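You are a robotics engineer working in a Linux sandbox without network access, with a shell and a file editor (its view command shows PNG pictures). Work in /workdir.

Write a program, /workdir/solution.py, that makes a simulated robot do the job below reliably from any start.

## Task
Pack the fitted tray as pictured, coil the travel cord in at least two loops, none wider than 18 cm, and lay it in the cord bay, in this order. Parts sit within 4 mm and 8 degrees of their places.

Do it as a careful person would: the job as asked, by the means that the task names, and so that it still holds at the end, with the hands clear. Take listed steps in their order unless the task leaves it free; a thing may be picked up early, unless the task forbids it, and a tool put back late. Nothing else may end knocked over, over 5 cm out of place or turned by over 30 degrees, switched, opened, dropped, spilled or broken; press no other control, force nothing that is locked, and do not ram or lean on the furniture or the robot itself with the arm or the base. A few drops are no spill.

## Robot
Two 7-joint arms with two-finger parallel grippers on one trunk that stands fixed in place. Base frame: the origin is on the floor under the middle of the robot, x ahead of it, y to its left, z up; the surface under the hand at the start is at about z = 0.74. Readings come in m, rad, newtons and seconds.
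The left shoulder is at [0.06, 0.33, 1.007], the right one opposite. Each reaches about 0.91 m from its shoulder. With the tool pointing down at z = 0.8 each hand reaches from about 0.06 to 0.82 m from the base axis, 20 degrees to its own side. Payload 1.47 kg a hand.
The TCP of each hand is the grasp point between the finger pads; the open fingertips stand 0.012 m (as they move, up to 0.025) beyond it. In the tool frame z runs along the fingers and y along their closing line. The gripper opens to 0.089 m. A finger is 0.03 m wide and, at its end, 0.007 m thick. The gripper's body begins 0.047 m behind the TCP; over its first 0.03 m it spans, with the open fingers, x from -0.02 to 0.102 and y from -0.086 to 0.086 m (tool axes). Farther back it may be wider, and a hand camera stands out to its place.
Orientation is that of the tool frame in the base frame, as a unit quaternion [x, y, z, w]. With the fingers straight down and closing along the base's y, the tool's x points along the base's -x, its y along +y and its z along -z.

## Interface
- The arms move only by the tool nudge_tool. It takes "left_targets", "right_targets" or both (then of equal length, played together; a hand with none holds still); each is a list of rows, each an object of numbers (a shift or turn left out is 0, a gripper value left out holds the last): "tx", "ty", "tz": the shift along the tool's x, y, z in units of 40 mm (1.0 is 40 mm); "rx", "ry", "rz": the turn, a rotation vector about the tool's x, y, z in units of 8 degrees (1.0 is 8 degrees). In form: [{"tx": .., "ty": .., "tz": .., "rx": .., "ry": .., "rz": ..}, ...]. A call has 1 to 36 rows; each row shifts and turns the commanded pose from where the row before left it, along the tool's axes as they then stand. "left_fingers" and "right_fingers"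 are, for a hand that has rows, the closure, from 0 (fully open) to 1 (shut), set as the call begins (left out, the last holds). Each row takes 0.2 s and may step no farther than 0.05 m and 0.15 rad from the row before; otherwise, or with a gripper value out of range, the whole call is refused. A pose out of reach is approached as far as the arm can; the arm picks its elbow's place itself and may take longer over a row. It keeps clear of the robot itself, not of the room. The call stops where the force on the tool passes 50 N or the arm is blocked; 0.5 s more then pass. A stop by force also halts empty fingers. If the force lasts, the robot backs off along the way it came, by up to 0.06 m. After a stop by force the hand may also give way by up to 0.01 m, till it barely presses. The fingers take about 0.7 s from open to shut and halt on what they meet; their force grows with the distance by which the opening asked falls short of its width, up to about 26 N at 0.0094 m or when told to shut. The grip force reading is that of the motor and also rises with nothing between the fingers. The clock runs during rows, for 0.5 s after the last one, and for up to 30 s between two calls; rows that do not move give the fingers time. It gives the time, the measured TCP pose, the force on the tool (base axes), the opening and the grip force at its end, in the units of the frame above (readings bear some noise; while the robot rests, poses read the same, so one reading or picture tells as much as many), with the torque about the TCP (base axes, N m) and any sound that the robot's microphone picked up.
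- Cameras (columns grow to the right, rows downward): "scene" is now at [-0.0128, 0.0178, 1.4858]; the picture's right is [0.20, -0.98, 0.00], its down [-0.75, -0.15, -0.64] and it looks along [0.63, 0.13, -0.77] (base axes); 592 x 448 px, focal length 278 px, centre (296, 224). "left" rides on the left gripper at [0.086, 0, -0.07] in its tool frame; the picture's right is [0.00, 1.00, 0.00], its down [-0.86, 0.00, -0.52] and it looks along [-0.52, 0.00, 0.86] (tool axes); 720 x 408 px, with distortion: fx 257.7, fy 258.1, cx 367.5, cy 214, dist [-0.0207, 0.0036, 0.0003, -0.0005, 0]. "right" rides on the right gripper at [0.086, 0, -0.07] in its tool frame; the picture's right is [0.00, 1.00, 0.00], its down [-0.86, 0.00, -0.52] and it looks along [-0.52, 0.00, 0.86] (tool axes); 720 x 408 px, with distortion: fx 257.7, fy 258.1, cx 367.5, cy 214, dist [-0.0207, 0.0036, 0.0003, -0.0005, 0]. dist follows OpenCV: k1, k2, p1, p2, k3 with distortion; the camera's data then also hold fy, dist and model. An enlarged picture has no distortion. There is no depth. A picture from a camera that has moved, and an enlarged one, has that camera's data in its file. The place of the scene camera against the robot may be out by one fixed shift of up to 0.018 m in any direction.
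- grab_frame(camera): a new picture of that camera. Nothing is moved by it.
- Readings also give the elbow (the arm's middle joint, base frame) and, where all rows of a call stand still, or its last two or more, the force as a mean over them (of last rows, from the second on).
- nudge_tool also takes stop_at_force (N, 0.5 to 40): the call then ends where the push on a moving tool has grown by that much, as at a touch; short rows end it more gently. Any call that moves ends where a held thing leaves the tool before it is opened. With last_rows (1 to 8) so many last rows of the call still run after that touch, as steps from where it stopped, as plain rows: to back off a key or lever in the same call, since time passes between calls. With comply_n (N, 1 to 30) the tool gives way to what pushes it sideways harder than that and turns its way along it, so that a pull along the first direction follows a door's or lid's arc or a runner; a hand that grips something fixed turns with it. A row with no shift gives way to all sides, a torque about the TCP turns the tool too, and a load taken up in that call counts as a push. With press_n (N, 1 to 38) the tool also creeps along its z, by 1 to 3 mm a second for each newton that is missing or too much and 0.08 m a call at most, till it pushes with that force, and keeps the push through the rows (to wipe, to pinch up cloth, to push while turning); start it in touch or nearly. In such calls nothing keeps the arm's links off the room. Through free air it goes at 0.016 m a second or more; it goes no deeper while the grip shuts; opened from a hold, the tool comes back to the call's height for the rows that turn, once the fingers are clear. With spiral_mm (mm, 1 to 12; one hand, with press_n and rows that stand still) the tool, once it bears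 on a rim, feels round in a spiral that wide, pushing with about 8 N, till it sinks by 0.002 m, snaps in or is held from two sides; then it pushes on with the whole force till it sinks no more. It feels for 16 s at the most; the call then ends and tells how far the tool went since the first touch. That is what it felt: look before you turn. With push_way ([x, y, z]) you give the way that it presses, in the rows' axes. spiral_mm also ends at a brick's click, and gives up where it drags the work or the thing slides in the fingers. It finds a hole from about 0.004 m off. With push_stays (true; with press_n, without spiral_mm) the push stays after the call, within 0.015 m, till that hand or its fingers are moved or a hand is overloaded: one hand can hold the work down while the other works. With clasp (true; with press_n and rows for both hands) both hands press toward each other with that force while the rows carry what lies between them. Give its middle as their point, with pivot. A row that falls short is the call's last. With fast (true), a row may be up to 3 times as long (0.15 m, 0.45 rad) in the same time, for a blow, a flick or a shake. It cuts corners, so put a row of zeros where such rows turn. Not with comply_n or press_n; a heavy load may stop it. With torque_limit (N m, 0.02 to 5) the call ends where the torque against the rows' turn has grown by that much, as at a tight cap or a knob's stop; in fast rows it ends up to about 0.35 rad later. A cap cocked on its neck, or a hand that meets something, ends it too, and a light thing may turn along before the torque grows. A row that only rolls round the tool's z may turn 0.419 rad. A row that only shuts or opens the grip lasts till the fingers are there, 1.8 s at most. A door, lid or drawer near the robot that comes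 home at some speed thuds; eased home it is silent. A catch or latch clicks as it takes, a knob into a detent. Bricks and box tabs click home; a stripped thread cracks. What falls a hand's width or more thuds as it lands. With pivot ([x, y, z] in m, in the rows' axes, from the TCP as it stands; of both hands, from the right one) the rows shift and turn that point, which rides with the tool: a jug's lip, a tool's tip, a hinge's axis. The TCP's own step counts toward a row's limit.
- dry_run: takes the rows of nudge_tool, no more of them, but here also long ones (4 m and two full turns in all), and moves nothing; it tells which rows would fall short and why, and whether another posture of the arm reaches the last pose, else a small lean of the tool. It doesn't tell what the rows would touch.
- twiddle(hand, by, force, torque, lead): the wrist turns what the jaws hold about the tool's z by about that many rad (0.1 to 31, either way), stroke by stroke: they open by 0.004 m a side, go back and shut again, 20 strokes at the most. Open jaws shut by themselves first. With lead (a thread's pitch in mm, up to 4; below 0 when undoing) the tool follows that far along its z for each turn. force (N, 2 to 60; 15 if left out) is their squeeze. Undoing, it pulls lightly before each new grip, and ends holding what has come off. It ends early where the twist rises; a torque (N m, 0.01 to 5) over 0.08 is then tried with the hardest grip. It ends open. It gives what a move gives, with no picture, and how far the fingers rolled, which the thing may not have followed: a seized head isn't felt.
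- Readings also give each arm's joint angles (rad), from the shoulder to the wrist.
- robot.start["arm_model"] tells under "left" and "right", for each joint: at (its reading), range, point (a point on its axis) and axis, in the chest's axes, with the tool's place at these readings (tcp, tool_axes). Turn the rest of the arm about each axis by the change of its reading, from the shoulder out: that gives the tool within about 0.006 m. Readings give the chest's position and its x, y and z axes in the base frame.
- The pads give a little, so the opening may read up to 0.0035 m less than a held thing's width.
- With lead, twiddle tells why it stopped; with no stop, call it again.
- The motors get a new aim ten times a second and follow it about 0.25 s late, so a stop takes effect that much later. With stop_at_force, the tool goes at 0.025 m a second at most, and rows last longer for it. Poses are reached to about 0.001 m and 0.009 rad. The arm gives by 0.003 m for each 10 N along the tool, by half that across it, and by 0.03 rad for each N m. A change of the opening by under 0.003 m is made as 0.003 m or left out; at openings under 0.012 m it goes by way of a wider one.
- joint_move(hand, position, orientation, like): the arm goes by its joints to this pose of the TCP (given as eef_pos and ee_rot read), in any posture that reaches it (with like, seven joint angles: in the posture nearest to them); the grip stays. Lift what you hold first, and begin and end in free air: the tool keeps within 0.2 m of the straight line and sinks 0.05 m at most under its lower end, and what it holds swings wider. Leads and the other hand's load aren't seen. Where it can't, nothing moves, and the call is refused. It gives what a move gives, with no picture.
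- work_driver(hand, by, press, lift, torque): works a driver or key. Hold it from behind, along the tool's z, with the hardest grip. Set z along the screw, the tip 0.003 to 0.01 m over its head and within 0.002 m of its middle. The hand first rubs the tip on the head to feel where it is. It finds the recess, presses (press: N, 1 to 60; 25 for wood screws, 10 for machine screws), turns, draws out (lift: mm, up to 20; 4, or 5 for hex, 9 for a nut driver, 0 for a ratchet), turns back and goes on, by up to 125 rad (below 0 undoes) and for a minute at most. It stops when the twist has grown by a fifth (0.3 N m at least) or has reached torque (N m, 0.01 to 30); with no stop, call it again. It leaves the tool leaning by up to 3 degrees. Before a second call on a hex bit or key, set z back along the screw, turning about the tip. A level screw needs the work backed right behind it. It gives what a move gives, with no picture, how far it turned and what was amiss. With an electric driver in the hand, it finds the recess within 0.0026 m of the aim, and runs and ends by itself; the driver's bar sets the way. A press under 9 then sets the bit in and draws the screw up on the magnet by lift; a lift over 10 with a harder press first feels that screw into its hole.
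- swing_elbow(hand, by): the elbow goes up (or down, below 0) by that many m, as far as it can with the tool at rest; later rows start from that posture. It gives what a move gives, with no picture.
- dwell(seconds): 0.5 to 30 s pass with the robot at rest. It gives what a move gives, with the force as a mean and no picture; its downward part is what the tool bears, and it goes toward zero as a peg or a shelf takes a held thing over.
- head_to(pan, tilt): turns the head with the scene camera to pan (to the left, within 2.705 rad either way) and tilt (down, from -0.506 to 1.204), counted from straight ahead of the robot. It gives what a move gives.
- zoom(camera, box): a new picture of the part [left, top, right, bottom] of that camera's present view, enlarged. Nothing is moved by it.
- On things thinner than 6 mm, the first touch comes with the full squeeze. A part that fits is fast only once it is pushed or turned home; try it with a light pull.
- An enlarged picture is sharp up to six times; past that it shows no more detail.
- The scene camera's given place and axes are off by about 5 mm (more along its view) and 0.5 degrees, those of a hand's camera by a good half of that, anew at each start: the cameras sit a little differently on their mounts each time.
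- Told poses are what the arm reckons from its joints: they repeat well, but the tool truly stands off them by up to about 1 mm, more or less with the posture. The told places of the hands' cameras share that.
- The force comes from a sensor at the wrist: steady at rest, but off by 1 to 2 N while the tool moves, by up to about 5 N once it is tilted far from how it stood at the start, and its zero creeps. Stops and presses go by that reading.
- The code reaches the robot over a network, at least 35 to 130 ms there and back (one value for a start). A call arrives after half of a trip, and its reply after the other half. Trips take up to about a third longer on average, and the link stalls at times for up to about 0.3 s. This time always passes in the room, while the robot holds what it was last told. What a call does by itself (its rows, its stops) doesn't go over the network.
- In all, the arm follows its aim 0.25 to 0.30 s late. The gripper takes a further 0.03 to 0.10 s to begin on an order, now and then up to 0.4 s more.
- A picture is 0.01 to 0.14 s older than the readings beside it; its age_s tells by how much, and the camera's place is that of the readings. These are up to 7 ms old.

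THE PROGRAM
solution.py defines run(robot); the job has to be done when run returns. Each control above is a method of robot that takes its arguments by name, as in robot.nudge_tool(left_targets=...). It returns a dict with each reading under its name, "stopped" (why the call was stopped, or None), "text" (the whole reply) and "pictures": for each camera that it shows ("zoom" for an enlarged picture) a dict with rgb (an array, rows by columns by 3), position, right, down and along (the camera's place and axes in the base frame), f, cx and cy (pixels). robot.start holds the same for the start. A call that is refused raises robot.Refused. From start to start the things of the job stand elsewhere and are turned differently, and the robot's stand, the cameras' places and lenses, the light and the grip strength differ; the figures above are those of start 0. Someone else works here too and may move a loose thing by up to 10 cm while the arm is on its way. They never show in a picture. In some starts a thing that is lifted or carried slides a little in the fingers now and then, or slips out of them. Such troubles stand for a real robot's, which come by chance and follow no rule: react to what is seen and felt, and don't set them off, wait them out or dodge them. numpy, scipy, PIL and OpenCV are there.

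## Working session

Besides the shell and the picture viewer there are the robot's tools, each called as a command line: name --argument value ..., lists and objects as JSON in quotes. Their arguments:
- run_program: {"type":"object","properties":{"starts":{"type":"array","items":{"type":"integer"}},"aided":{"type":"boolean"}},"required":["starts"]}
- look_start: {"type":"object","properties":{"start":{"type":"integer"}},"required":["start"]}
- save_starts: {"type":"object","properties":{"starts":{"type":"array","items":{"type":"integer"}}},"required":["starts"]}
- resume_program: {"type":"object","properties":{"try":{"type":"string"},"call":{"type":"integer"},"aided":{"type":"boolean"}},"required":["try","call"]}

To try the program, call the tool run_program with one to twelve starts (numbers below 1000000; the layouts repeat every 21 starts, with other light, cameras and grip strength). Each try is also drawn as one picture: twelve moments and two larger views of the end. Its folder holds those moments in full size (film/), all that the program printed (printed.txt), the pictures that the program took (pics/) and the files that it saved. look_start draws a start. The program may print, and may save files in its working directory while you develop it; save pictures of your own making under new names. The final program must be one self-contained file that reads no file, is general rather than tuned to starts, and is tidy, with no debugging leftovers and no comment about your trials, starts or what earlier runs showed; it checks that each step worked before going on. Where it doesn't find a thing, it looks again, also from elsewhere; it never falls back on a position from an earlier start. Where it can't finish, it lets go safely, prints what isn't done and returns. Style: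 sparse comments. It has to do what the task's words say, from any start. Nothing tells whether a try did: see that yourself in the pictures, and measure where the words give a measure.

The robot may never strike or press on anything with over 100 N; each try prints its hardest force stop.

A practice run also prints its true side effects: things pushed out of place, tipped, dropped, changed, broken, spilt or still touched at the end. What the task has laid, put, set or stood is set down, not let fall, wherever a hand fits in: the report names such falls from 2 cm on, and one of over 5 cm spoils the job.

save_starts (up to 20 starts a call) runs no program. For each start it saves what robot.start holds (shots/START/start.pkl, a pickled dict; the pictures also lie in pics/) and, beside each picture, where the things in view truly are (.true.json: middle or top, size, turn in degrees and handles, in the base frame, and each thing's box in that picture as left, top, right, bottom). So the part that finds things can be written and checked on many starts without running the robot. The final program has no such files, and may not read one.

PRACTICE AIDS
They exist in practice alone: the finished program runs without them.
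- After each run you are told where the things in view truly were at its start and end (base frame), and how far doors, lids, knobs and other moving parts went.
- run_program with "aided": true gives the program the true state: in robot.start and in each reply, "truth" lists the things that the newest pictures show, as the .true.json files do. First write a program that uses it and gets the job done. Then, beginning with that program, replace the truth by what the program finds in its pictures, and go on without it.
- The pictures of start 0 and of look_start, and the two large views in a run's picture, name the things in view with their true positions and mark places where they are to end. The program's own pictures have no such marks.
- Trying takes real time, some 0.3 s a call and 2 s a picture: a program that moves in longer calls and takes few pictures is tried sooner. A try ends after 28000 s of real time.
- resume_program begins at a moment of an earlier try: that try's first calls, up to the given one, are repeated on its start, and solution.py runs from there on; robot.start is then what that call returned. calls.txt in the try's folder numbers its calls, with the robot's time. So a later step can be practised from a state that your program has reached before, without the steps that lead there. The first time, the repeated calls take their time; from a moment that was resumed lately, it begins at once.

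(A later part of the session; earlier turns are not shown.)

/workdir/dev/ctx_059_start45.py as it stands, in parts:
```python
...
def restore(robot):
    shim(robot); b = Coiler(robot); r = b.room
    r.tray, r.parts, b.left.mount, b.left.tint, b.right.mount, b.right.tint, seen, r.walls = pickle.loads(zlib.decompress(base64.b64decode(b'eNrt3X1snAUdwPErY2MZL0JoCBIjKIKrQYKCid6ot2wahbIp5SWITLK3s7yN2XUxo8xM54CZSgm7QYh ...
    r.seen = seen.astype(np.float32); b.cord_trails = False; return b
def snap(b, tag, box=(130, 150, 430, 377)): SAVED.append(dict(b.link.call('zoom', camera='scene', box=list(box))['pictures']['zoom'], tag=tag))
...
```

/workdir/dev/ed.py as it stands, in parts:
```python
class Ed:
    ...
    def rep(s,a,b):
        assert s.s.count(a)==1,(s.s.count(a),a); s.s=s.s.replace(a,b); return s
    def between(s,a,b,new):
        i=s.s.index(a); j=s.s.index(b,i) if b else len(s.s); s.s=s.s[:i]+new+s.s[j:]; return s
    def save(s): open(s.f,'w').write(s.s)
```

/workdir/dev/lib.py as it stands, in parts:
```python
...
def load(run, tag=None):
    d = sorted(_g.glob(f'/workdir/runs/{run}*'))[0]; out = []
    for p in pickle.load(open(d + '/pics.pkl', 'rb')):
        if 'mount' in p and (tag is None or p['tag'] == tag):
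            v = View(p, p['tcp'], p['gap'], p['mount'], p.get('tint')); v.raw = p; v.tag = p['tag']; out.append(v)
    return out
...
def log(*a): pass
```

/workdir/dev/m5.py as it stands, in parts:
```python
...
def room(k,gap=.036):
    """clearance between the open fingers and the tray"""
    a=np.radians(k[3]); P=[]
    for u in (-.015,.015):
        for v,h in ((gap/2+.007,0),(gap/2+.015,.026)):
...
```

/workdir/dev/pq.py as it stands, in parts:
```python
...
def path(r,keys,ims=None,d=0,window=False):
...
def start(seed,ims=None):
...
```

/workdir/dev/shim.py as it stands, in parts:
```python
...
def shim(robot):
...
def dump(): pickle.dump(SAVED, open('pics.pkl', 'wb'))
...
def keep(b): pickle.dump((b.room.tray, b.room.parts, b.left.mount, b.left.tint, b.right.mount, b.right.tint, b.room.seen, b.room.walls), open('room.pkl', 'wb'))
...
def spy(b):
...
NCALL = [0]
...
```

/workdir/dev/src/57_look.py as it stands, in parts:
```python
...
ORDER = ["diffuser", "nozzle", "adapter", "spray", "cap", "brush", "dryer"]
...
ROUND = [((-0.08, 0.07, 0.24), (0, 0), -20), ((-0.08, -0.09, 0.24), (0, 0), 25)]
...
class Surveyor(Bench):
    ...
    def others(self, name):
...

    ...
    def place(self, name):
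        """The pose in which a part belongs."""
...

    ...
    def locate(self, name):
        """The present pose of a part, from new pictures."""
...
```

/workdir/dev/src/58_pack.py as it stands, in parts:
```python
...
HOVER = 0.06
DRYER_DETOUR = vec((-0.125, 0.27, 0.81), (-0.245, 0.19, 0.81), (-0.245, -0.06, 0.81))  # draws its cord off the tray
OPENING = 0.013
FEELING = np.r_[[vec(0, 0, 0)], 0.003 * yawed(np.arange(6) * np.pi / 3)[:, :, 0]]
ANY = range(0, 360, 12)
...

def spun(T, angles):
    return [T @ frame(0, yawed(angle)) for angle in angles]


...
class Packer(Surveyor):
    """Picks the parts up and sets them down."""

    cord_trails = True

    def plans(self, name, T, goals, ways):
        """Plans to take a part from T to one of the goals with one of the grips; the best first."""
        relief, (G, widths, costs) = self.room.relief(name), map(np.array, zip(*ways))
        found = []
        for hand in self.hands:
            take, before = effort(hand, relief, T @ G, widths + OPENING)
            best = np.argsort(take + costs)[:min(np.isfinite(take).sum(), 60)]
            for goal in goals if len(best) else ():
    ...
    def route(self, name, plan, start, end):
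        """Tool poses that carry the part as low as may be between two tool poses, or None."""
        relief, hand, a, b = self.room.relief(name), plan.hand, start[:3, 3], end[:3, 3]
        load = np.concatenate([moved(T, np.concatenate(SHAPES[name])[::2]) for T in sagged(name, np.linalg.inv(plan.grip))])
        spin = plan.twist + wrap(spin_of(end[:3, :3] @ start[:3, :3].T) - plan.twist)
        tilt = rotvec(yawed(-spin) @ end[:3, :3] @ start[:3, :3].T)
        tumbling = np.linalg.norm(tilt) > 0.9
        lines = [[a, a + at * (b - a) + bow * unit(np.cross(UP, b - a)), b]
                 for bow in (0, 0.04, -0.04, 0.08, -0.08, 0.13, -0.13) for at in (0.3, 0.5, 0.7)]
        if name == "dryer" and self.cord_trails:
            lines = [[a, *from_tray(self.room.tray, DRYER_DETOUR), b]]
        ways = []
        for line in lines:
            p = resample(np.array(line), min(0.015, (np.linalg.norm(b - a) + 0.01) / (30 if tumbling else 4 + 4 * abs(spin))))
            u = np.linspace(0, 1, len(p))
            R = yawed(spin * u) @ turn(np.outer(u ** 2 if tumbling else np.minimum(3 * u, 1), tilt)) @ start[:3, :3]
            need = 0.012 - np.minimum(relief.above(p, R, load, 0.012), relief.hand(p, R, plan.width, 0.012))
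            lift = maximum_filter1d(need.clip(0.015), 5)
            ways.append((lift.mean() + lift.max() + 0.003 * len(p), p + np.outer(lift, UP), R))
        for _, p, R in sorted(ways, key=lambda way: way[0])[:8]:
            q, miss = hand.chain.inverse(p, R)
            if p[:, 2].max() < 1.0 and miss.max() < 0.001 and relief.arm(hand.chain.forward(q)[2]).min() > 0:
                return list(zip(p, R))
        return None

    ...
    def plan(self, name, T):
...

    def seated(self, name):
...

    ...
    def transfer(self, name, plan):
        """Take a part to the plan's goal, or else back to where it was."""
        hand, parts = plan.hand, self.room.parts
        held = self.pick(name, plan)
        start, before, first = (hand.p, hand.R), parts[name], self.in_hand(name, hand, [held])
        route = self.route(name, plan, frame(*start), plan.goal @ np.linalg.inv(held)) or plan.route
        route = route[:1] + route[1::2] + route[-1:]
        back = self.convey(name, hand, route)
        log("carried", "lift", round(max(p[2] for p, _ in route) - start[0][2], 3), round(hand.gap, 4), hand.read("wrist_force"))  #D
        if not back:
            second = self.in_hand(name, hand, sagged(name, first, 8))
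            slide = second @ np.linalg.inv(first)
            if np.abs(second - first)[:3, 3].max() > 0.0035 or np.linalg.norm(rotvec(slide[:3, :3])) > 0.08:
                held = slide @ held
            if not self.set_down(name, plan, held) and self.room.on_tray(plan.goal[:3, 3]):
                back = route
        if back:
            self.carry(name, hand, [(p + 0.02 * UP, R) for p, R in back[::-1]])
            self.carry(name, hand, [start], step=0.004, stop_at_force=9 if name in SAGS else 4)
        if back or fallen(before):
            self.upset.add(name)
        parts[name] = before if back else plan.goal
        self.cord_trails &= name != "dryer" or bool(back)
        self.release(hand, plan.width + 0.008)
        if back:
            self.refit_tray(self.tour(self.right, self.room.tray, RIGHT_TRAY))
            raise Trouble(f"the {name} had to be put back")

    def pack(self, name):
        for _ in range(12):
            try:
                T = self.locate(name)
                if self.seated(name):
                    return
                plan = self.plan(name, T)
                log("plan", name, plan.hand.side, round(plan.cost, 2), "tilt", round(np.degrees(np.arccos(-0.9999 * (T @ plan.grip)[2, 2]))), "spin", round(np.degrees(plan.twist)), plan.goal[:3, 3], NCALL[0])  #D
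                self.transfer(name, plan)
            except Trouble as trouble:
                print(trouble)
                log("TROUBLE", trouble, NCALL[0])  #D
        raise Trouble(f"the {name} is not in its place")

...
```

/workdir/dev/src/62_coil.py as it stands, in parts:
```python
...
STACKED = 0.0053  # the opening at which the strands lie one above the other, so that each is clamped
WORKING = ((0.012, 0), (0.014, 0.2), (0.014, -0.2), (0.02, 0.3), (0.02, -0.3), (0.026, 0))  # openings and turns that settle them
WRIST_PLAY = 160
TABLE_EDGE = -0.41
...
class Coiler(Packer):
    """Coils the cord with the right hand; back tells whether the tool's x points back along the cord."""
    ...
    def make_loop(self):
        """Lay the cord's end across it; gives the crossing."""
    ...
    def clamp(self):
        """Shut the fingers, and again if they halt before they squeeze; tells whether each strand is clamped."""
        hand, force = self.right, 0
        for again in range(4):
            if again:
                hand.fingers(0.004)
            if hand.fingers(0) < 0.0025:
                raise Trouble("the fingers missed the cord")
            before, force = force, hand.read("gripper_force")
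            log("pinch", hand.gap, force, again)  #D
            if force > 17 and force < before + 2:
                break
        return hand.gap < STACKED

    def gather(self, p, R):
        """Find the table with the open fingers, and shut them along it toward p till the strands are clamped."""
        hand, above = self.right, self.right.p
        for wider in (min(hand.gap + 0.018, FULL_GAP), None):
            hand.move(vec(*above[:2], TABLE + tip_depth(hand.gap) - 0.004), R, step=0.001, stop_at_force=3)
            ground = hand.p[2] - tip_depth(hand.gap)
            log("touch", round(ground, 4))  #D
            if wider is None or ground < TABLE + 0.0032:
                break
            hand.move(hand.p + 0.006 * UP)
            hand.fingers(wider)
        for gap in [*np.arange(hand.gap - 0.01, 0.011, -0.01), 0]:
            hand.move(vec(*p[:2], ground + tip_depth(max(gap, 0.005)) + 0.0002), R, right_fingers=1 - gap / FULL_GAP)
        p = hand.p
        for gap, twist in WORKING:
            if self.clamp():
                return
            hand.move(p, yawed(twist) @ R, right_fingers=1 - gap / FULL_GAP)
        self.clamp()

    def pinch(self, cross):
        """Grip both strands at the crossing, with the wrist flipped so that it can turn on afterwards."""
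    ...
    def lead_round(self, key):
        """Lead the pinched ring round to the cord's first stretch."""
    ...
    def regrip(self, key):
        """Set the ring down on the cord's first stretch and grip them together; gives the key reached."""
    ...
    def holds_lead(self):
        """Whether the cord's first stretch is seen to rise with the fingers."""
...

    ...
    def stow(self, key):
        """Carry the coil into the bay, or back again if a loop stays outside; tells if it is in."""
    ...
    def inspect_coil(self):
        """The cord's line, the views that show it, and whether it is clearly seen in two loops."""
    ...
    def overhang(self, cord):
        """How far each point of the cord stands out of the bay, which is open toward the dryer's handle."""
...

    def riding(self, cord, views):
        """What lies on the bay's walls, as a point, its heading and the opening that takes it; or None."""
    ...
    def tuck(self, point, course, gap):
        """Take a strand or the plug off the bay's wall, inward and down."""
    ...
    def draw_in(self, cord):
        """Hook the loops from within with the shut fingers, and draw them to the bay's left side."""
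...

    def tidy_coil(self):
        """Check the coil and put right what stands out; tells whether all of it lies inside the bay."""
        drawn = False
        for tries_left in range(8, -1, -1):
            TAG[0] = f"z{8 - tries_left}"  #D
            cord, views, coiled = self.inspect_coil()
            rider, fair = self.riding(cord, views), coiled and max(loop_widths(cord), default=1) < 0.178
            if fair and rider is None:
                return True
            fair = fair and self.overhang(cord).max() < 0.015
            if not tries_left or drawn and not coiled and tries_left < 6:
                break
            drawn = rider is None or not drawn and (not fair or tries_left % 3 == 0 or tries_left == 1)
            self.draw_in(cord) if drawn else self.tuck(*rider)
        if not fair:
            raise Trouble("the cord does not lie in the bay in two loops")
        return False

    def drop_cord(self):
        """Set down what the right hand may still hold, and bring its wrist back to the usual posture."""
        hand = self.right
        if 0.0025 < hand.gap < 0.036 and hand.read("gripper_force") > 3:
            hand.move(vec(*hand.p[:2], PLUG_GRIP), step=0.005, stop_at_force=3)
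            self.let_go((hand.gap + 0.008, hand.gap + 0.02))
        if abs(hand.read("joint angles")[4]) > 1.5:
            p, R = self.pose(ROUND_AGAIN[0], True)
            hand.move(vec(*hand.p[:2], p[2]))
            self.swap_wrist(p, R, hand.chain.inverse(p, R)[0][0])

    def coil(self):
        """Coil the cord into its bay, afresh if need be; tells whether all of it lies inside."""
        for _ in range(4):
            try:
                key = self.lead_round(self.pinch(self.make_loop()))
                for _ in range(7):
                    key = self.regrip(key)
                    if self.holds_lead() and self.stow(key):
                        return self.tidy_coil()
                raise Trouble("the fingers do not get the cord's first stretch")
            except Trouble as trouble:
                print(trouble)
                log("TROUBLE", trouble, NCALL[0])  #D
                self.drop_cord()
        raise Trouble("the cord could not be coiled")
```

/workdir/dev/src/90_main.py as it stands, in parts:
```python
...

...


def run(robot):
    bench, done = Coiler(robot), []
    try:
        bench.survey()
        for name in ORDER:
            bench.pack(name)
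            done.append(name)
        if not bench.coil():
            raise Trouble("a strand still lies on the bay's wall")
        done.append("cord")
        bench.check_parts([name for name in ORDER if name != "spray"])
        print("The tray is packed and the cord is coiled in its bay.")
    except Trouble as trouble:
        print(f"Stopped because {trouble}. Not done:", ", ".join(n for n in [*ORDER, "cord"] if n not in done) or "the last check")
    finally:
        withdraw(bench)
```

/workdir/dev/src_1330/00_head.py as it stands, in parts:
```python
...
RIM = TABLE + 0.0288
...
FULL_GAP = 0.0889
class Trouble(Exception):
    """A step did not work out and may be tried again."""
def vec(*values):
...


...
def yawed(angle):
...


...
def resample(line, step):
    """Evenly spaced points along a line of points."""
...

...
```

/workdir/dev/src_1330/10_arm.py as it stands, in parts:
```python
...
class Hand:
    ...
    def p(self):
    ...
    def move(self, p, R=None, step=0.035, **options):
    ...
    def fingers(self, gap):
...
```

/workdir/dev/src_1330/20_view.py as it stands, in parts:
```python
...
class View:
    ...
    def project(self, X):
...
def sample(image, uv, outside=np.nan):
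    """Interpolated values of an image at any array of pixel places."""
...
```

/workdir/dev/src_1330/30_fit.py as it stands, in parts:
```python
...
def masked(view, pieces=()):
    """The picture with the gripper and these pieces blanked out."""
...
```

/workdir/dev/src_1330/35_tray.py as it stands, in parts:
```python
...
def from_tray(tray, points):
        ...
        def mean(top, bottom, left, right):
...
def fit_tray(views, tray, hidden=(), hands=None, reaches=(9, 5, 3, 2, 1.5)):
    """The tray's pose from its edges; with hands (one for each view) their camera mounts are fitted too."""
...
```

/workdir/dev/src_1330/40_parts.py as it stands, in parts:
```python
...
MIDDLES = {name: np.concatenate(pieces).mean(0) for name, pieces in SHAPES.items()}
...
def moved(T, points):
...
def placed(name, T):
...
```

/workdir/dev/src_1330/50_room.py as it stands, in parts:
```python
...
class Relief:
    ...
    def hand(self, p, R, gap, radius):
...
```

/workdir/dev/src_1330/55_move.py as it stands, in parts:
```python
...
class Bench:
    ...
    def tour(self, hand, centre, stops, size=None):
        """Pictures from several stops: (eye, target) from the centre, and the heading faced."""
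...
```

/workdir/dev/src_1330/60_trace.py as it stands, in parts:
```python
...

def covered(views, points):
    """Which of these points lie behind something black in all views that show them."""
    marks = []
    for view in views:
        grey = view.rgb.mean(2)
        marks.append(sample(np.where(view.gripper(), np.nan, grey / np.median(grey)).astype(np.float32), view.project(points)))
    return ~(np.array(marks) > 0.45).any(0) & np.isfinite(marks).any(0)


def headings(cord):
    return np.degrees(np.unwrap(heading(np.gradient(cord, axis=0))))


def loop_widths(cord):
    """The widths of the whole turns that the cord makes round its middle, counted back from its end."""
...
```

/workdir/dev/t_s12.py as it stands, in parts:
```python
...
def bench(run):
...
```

View /tmp/a.png

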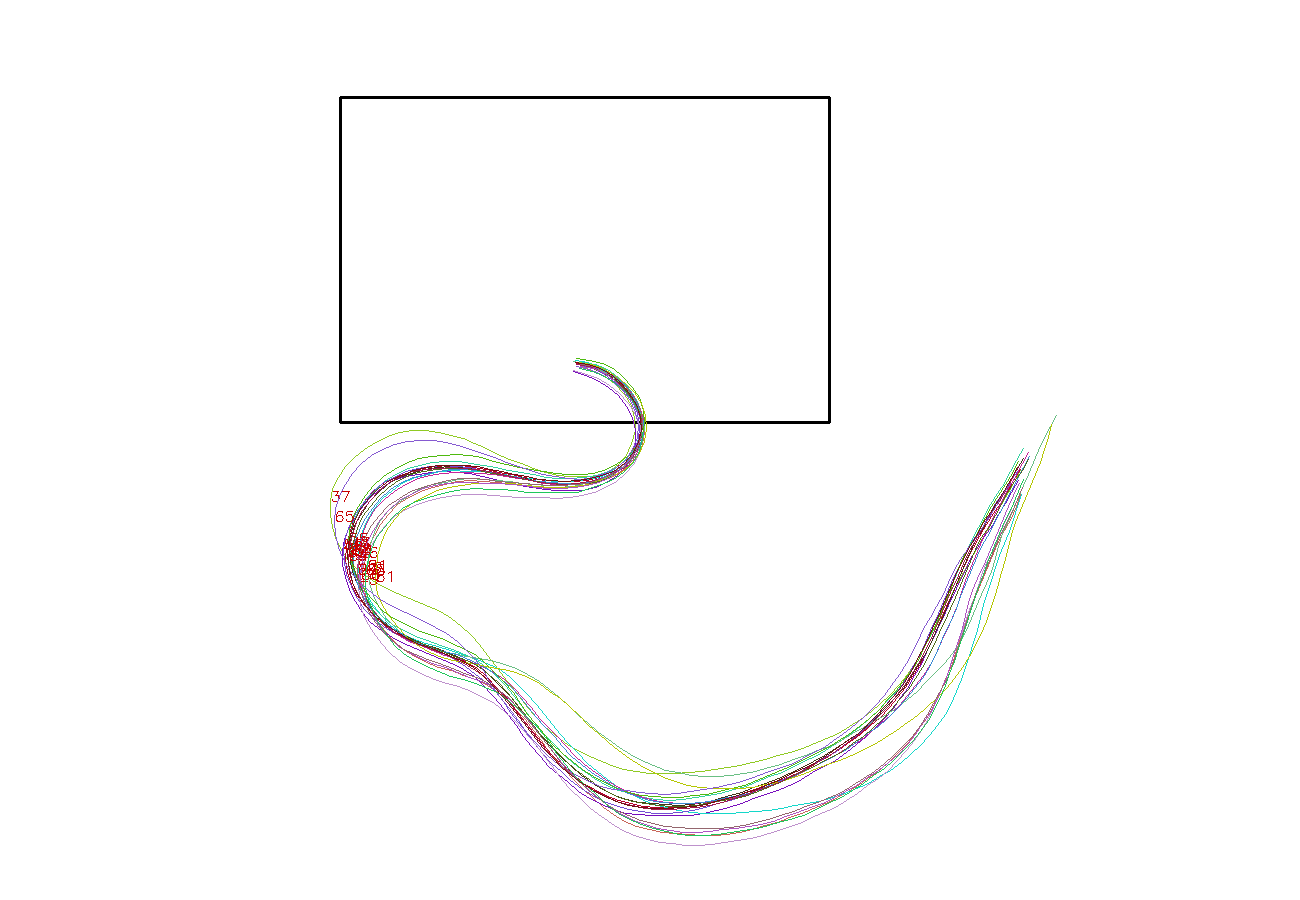

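```bash
cd /workdir && grep -n -A12 "^def masked" dev/src/*.py | cut -c1-170; grep -n "cord_trails" dev/src/*.py | cut -c1-140; python3 - <<'E'
import sys; sys.path.insert(0,'dev')
from ed import Ed
e=Ed('62_coil.py')
e.rep("                hand.fingers(0.004)\n","                hand.fingers(hand.gap)\n")
e.rep('''        p = hand.p
        for gap, twist in WORKING:
            if self.clamp():
                return
            hand.move(p, yawed(twist) @ R, right_fingers=1 - gap / FULL_GAP)
        self.clamp()
''','''        for gap in (0.012, 0.016):
            if self.clamp():
                return
            hand.fingers(gap)
        self.clamp()
''')
e.between("WORKING = (","WRIST_PLAY","")
e.between("    def tidy_coil(self):","    def drop_cord(",'''    def tidy_coil(self):
        """Check the coil, and put right what stands out."""
        drawn = False
        for tries_left in range(9, -1, -1):
            TAG[0] = f"z{9 - tries_left}"  #D
            cord, views, coiled = self.inspect_coil()
            rider, fair = self.riding(cord, views), coiled and max(loop_widths(cord), default=1) < 0.178
            if fair and rider is None:
                return
            if not tries_left or not coiled and tries_left < 6:
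                raise Trouble("a strand still lies on the bay's wall" if fair else "the cord is not seen in two small loops")
            drawn = rider is None or not drawn and (not fair or self.overhang(cord).max() > 0.015 or tries_left % 3 == 1)
            self.draw_in(cord) if drawn else self.tuck(*rider)

''')
e.between("    def coil(self):",None,'''    def make_ring(self):
        """Make a ring and lead it round, afresh if need be; gives the key reached."""
        for _ in range(4):
            try:
                return self.lead_round(self.pinch(self.make_loop()))
            except Trouble as trouble:
                print(trouble)
                log("TROUBLE", trouble, NCALL[0])  #D
                self.drop_cord()
        raise Trouble("the cord could not be coiled")

    def coil(self):
        key = self.make_ring()
        for _ in range(7):
            key = self.regrip(key)
            if self.holds_lead() and self.stow(key):
                return self.tidy_coil()
        raise Trouble("the fingers do not get the cord's first stretch")
''').save()
Ed('90_main.py').rep('''        if not bench.coil():
            raise Trouble("a strand still lies on the bay's wall")
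''','''        bench.coil()
''').save()
e=Ed('60_trace.py')
i=e.s.index('def covered('); j=e.s.index('def headings('); e.s=e.s[:i]+e.s[j:]; e.save()
e=Ed('58_pack.py')
e.rep('''def spun(T, angles):''','''def covered(views, points, hidden=()):
    """Which of these points lie behind something black in all views that show them."""
    marks = np.array([sample(masked(view, hidden), view.project(points)).mean(1) / np.median(view.rgb.mean(2)) for view in views])
    return ~(marks > 0.45).any(0) & np.isfinite(marks).any(0)


def spun(T, angles):''')
e.rep("(-0.245, -0.06, 0.81))  # draws its cord off the tray\n","(-0.25, -0.08, 0.81))  # draws its cord off the tray\nCRADLE_RIM = resample(vec((-0.124, 0.025, RIM), (-0.124, 0.187, RIM), (0.05, 0.187, RIM)), 0.001)\n")
e.rep("    cord_trails = True\n","    detour = DRYER_DETOUR\n")
e.rep('''        if name == "dryer" and self.cord_trails:
            lines = [[a, *from_tray(self.room.tray, DRYER_DETOUR), b]]
''','''        if name == "dryer" and len(self.detour):
            lines = [[a, *from_tray(self.room.tray, self.detour), b]]
''')
e.rep('''        self.cord_trails &= name != "dryer" or bool(back)
''','''        if name == "dryer" and not back:
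            self.detour = []
''')
e.rep('''    def pack(self, name):
        for _ in range(12):
            try:
                T = self.locate(name)
                if self.seated(name):
                    return
''','''    def traps_cord(self):
        """Whether the cord crosses the tray's rim beside the dryer, as it does if it runs under it."""
        views = self.tour(self.left, self.room.parts["dryer"][:3, 3], OVER_CRADLE, 0.3)
        under = covered(views, from_tray(self.room.tray, CRADLE_RIM), self.others(None))
        log("traps?", np.flatnonzero(under).tolist())  #D
        return under.sum() > 2

    def pack(self, name):
        pulls = [DRYER_DETOUR[-1:] - (0, more, 0) for more in (0.1, 0.06)] if name == "dryer" and len(self.detour) else []
        for _ in range(12):
            try:
                T = self.locate(name)
                if self.seated(name):
                    if not pulls or not self.traps_cord():
                        return
                    self.detour = pulls.pop()
''')
e.rep("OPENING = 0.013\n","OVER_CRADLE = [((-0.06, 0.07, 0.26), (0, 0), -20), ((-0.08, -0.05, 0.26), (0, 0), 25)]\nOPENING = 0.013\n").save()
E
cat > dev/t_tc.py <<'E'
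import sys,glob; sys.path.insert(0,'/workdir/dev')
from lib import *
from t_s12 import bench
for d in sorted(glob.glob('runs/059_*')+glob.glob('runs/063_*')):
    run=d[5:]; b=bench(run); V=load(run); n=int([l for l in open(d+'/log.txt') if 'PACKED' in l][0].split('#')[1]); vs=V[n-2:n]
    if run=='063_start67': b.room.tray=vec(.6795+.0,.0885,-.012)
    tray=max([fit_tray(vs,t,reaches=(7,5,3,2,1.5)) for t in (b.room.tray,vec(.625,.11,0),vec(.625,.06,0),vec(.675,.06,0),vec(.68,.088,0))],key=lambda f:f[1]); b.room.tray=tray[0]
    hid=[p for k in ORDER for p in placed(k,b.place(k))]
    u=covered(vs,from_tray(tray[0],CRADLE_RIM),hid); print(run[:3],run[-2:],round(tray[1],2),np.flatnonzero(u).tolist(),end='; ')
E
python3 dev/t_tc.py
```

```text
dev/src/30_fit.py:37:def masked(view, pieces=()):
dev/src/30_fit.py-38-    """The picture with the gripper and these pieces blanked out."""
dev/src/30_fit.py-39-    image = view.rgb.copy()
dev/src/30_fit.py-40-    image[view.gripper() | view.cover(pieces)] = np.nan
dev/src/30_fit.py-41-    return image
dev/src/30_fit.py-42-
dev/src/30_fit.py-43-
dev/src/58_pack.py:112:    cord_trails = True
dev/src/58_pack.py:137:        if name == "dryer" and self.cord_trails:
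dev/src/58_pack.py:317:        self.cord_trails &= name != "dryer" or bool(back)
059 20 0.71 []; 059 45 0.6 []; 059 54 0.73 []; 059 55 0.73 []; 059 61 0.71 []; 059 63 0.74 []; 059 64 0.74 []; 059 65 0.7 []; 059 66 0.76 []; 059 67 0.78 []; 059 68 0.74 []; 059 69 0.7 []; 063 37 0.75 []; 063 43 0.72 []; 063 44 0.74 []; 063 45 0.73 []; 063 46 0.74 []; 063 50 0.63 []; 063 52 0.74 []; 063 54 0.74 []; 063 61 0.6 []; 063 63 0.76 []; 063 67 0.69 [24, 25, 221, 222, 223, 224, 225, 226, 227]; 063 69 0.75 []; 
```

```bash
cd /workdir && python3 - <<'E'
import sys; sys.path.insert(0,'dev')
from ed import Ed
e=Ed('58_pack.py')
e.rep("OVER_CRADLE = [((-0.06, 0.07, 0.26), (0, 0), -20), ((-0.08, -0.05, 0.26), (0, 0), 25)]\n","")
e.rep('''self.room.parts["dryer"][:3, 3], OVER_CRADLE, 0.3)''','''moved(self.room.parts["dryer"], MIDDLES["dryer"]), ROUND, 0.25)''')
e.rep('''        pulls = [DRYER_DETOUR[-1:] - (0, more, 0) for more in (0.1, 0.06)] if name == "dryer" and len(self.detour) else []
''','''        trailing = name == "dryer" and len(self.detour)
''')
e.rep('''                    if not pulls or not self.traps_cord():
                        return
                    self.detour = pulls.pop()
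''','''                    if not (trailing and self.traps_cord()):
                        return
                    print("the cord runs under the dryer")
                    self.detour = DRYER_DETOUR[-1:] - (0, 0.06, 0)
''').save()
E
sed -i 's/b.cord_trails = False/b.detour = []/' dev/mkctx.py dev/ctx_059_start45.py
cat > dev/e_trap.py <<'E'
_run=run
def run(robot):
    import traceback
    global Coiler
    shim(robot); b=Coiler(robot); spy(b); C=Coiler; Coiler=lambda r: b; co=b.coil
    kind=int(abs(robot.start['left_eef_pos'][0]*1e4)+abs(robot.start['right_eef_pos'][1]*1e4))%4
    if kind==1: b.detour=DRYER_DETOUR+vec((0,0,0),(0,0,0),(0,.09,0))
    if kind==3: b.detour=DRYER_DETOUR+vec((0,0,0),(0,0,0),(0,.17,0))
    def coil(): keep(b); log('PACKED at call', NCALL[0]); log('TROUBLE KIND', kind); return co()
    b.coil=coil
    try: _run(robot)
    except Exception: print(traceback.format_exc()[-600:])
    finally: Coiler=C; dump(); keep(b)
E
cat > dev/t_tr2.py <<'E'
import sys; sys.path.insert(0,'/workdir/dev')
from lib import *
from t_s12 import bench
for run in ('059_start20','059_start54','059_start61','059_start63'):
    b=bench(run); b.room.parts={k:b.place(k) for k in ORDER}; b.detour=DRYER_DETOUR[-1:]-(0,.06,0)
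    try: p=b.plan('dryer',b.place('dryer')); print(run,p.hand.side,round(p.cost,2),len(p.route),max(x[2] for x,_ in p.route).round(3))
    except Trouble as t: print(run,t)
E
python3 dev/t_tr2.py; sh dev/mk.sh dev/e_trap.py; rm -rf dev/src_1510; cp -r dev/src dev/src_1510
```

```text
059_start20 left 0.68 232 0.911
059_start54 left 0.68 232 0.911
059_start61 left 0.38 232 0.911
059_start63 left 0.69 232 0.911
```

```bash
cd /workdir && ls dev dev/src && cat dev/mk.sh && cat dev/e_trap.py && cat dev/e_all.py && cat dev/shim.py && cat dev/sum.sh && wc -l dev/src/*
```

```text
dev:
P1.pkl
P2cam.pkl
P2tcp.pkl
P3avgavg.pkl
P3camcam.pkl
P3camtcp.pkl
P3tcpcam.pkl
P3tcptcp.pkl
base.py
cal2.py
cal3.py
cal4.py
cma.py
cord0.npy
cordlen.py
ctx018.py
ctx_027_start2.py
ctx_027_start3.py
ctx_027_start5.py
ctx_027_start7.py
ctx_048_start10.py
ctx_048_start11.py
ctx_048_start8.py
ctx_051_start15.py
ctx_051_start22.py
ctx_059_start45.py
cv.py
cw.py
cw2.py
cw3.py
data.py
e_all.py
e_c1.py
e_c2.py
e_c3.py
e_d1.py
e_d2.py
e_d3.py
e_d4.py
e_d5.py
e_drop.py
e_f.py
e_flip.py
e_g.py
e_p1.py
e_p2.py
e_p3.py
e_p4.py
e_pack.py
e_pinch.py
e_redo.py
e_rel.py
e_s.py
e_survey.py
e_trap.py
e_win.py
ed.py
exp.py
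fit.py
fit3.npy
h1.py
h2.py
h3.py
h3_best.txt
h3v.py
h4.py
k1.py
k1_a1.npy
k1v.py
kin.py
l1.py
layouts.py
lib.py
m1.py
m2.py
m2_high1.npy
m3.py
m4.py
m5.py
m5_a.npy
mk.sh
mkctx.py
mont.py
n1.py
n2.py
opt_A.npy
opt_B.npy
ov.py
p2.py
p2_0.58.npy
p2view.py
p3.py
parts1.py
parts2.py
pq.py
pv.py
r1.py
r2.npy
r2.py
rect.py
rod.py
rod2.py
rodcal.py
rodfit.npy
rodview.py
seq.py
seqview.py
shape.py
shim.py
slides.py
src
src_0850
src_0950
src_1000
src_1100
src_1215
src_1330
src_1510
sum.sh
sv.py
t_all.py
t_body.py
t_c0.py
t_carve.py
t_coil.py
t_col.py
t_cr.py
t_d1.py
t_df.py
t_dr.py
t_ev.py
t_f2.py
t_f3.py
t_f4.py
t_f5.py
t_find.py
t_flip.py
t_held.py
t_hl.py
t_ik.py
t_keys.py
t_keys2.py
t_ld.py
t_lead.py
t_low.py
t_nz.py
t_nz2.py
t_nz3.py
t_open.py
t_p.py
t_pl.py
t_pl2.py
t_plan.py
t_s12.py
t_sag.py
t_sag2.py
t_sag3.py
t_sag4.py
t_spot.py
t_st.py
t_sw.py
t_tc.py
t_tr.py
t_tr2.py
t_ur.py
t_w.py
t_wf.py
t_z.py
t_z2.py
t_z3.py
tray1.py
tray2.py
tray3.py
w3.py
wind.py
wind2.py
x_cord.py
zv.py
zv2.py

dev/src:
00_head.py
10_arm.py
20_view.py
30_fit.py
35_tray.py
40_parts.py
45_find.py
50_room.py
55_move.py
57_look.py
58_pack.py
60_trace.py
62_coil.py
90_main.py
#!/bin/sh
cd /workdir; cat dev/src/*.py dev/shim.py "$@" > solution.py; python3 -m py_compile solution.py
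_run=run
def run(robot):
    import traceback
    global Coiler
    shim(robot); b=Coiler(robot); spy(b); C=Coiler; Coiler=lambda r: b; co=b.coil
    kind=int(abs(robot.start['left_eef_pos'][0]*1e4)+abs(robot.start['right_eef_pos'][1]*1e4))%4
    if kind==1: b.detour=DRYER_DETOUR+vec((0,0,0),(0,0,0),(0,.09,0))
    if kind==3: b.detour=DRYER_DETOUR+vec((0,0,0),(0,0,0),(0,.17,0))
    def coil(): keep(b); log('PACKED at call', NCALL[0]); log('TROUBLE KIND', kind); return co()
    b.coil=coil
    try: _run(robot)
    except Exception: print(traceback.format_exc()[-600:])
    finally: Coiler=C; dump(); keep(b)
_run=run
def run(robot):
    import traceback
    global Coiler
    shim(robot); b=Coiler(robot); spy(b); C=Coiler; Coiler=lambda r: b; co=b.coil
    def coil(): keep(b); log('PACKED at call', NCALL[0]); return co()
    b.coil=coil
    try: _run(robot)
    except Exception: print(traceback.format_exc()[-600:])
    finally: Coiler=C; dump(); keep(b)
import pickle
def shim(robot):
    if 'arm_model' not in robot.start:
        r = robot.dwell(seconds=0.5); robot.start.update({k: v for k, v in r.items() if k != 'pictures'})
        robot.start['chest position'] = [0, 0, 0]; robot.start['chest axes'] = np.eye(3); robot.start['arm_model'] = {}
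        for h, g in (('left', 1), ('right', -1)):
            y = .33 * g
            robot.start['arm_model'][h] = dict(at=[0] * 7, range=[[-3.05433, 3.05433], [-2.02458, 2.05949], [-3.05433, 3.05433], [-0.05236, 3.15905], [-3.05433, 3.05433], [-1.65806, 3.10669], [-3.05433, 3.05433]],
                 point=[[.06, y, 1.007], [.06, y, 1.007], [.06, y, 1.3], [.1125, y, 1.3], [.035, y, 1.6425], [.035, y, 1.6425], [-.041, y, 1.7395]],
                 axis=[[0, 0, -g], [0, 1., 0]] * 3 + [[0, 0, -g]], tcp=[-.041, y, 1.8893], tool_axes=np.diag([-1., -1, 1]))
SAVED = []; TAG = ['']
_init = View.__init__
def _keep(self, picture, tcp, gap, mount, tint=None):
    _init(self, picture, tcp, gap, mount, tint); self.n = len(SAVED)
    SAVED.append(dict(picture, tcp=tcp, gap=gap, mount=np.array(mount), tint=tint, tag=TAG[0]))
View.__init__ = _keep
def dump(): pickle.dump(SAVED, open('pics.pkl', 'wb'))
CAL0 = {'left': np.array([-2.0, 0.8, -8.1, 0.7, -0.3, 2.3]) / 1000, 'right': np.array([-3.2, -0.4, 3.5, -0.3, -0.9, -4.3]) / 1000}
np.set_printoptions(precision=4, suppress=True, linewidth=200)
def log(*a): print(*[np.round(x, 4 if np.abs(x).max() < 1.0 else 1) if isinstance(x, np.ndarray) and x.size else x[:18] + '..' + x[30:75] if isinstance(x, str) and x.startswith('stopped') else x for x in a], f'#{len(SAVED)}', file=open('log.txt', 'a'), flush=True)
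def keep(b): pickle.dump((b.room.tray, b.room.parts, b.left.mount, b.left.tint, b.right.mount, b.right.tint, b.room.seen, b.room.walls), open('room.pkl', 'wb'))
TN={'diffuser':'diffuser bowl','nozzle':'styling nozzle','adapter':'plug adapter','spray':'heat spray','cap':'heat spray cap','brush':'round brush','dryer':'blue travel dryer','plug':'travel dryer plug','tray':'fitted tray'}
def truth(b, name):
    t = b.link.reading.get('truth') or []; t = t['things'] if isinstance(t, dict) else t
    return next((x for x in t if x['name'] == TN[name]), None)
def spy(b):
    cf = b.confirm
    def confirm(name, views, *a):
        out = cf(name, views, *a); t = truth(b, name)
        if t and not out: log('TRUEAT', name, t['centre'], t['tilt'], t['yaw'])
        return out
    b.confirm = confirm
NCALL = [0]
_call = Link.call
def counted(self, control, **a): NCALL[0] += 1; return _call(self, control, **a)
Link.call = counted
for d in runs/$1_*; do echo "== ${d#runs/} $(awk '/PACKED/{f=1} /FIRST/{f=0} f' $d/log.txt | grep -E '^trace' | tail -n +2 | sed -E 's/.*\] ([0-9.]+) ([0-9.]+) \[([0-9.]+) *\] \[([0-9.]+) *\] \[.*\] \[(.*)\] \[(.*)\].*/(f\3 t\4 a\6)/' | head -4 | cut -c1-40| tr '\n' ' ')"; awk '/PACKED/{f=1} f; /FIRST/{f=0}' $d/log.txt | grep -E '^(touch|pinch|lead |coiled|tuck|draw|straddle|TROUBLE|strays)' | awk '{if($1=="pinch")printf "%s%d/%d ",($4>0?"~":""),$2*10000,$3; else if($1=="touch") printf "T%s ",substr($2,4); else if($1=="lead") printf "L "; else if($1=="straddle") printf "S(%s,%s) ",$2*1000,$3*1000;else if($1=="tuck") printf "TUCK "; else if($1=="draw") printf "DRAW "; else if($1=="strays") printf "s%s ",$2; else if($1=="TROUBLE") {sub("TROUBLE ","!"); printf "%s ",$0}; if($1=="coiled?") printf "C[%s o%d] ",$5,$(NF-2)*1000}' | cut -c1-520; echo; done | grep .
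    68 dev/src/00_head.py
   150 dev/src/10_arm.py
    89 dev/src/20_view.py
    43 dev/src/30_fit.py
   112 dev/src/35_tray.py
   109 dev/src/40_parts.py
   221 dev/src/45_find.py
   118 dev/src/50_room.py
    86 dev/src/55_move.py
   186 dev/src/57_look.py
   364 dev/src/58_pack.py
    83 dev/src/60_trace.py
   496 dev/src/62_coil.py
    29 dev/src/90_main.py
  2154 total
```

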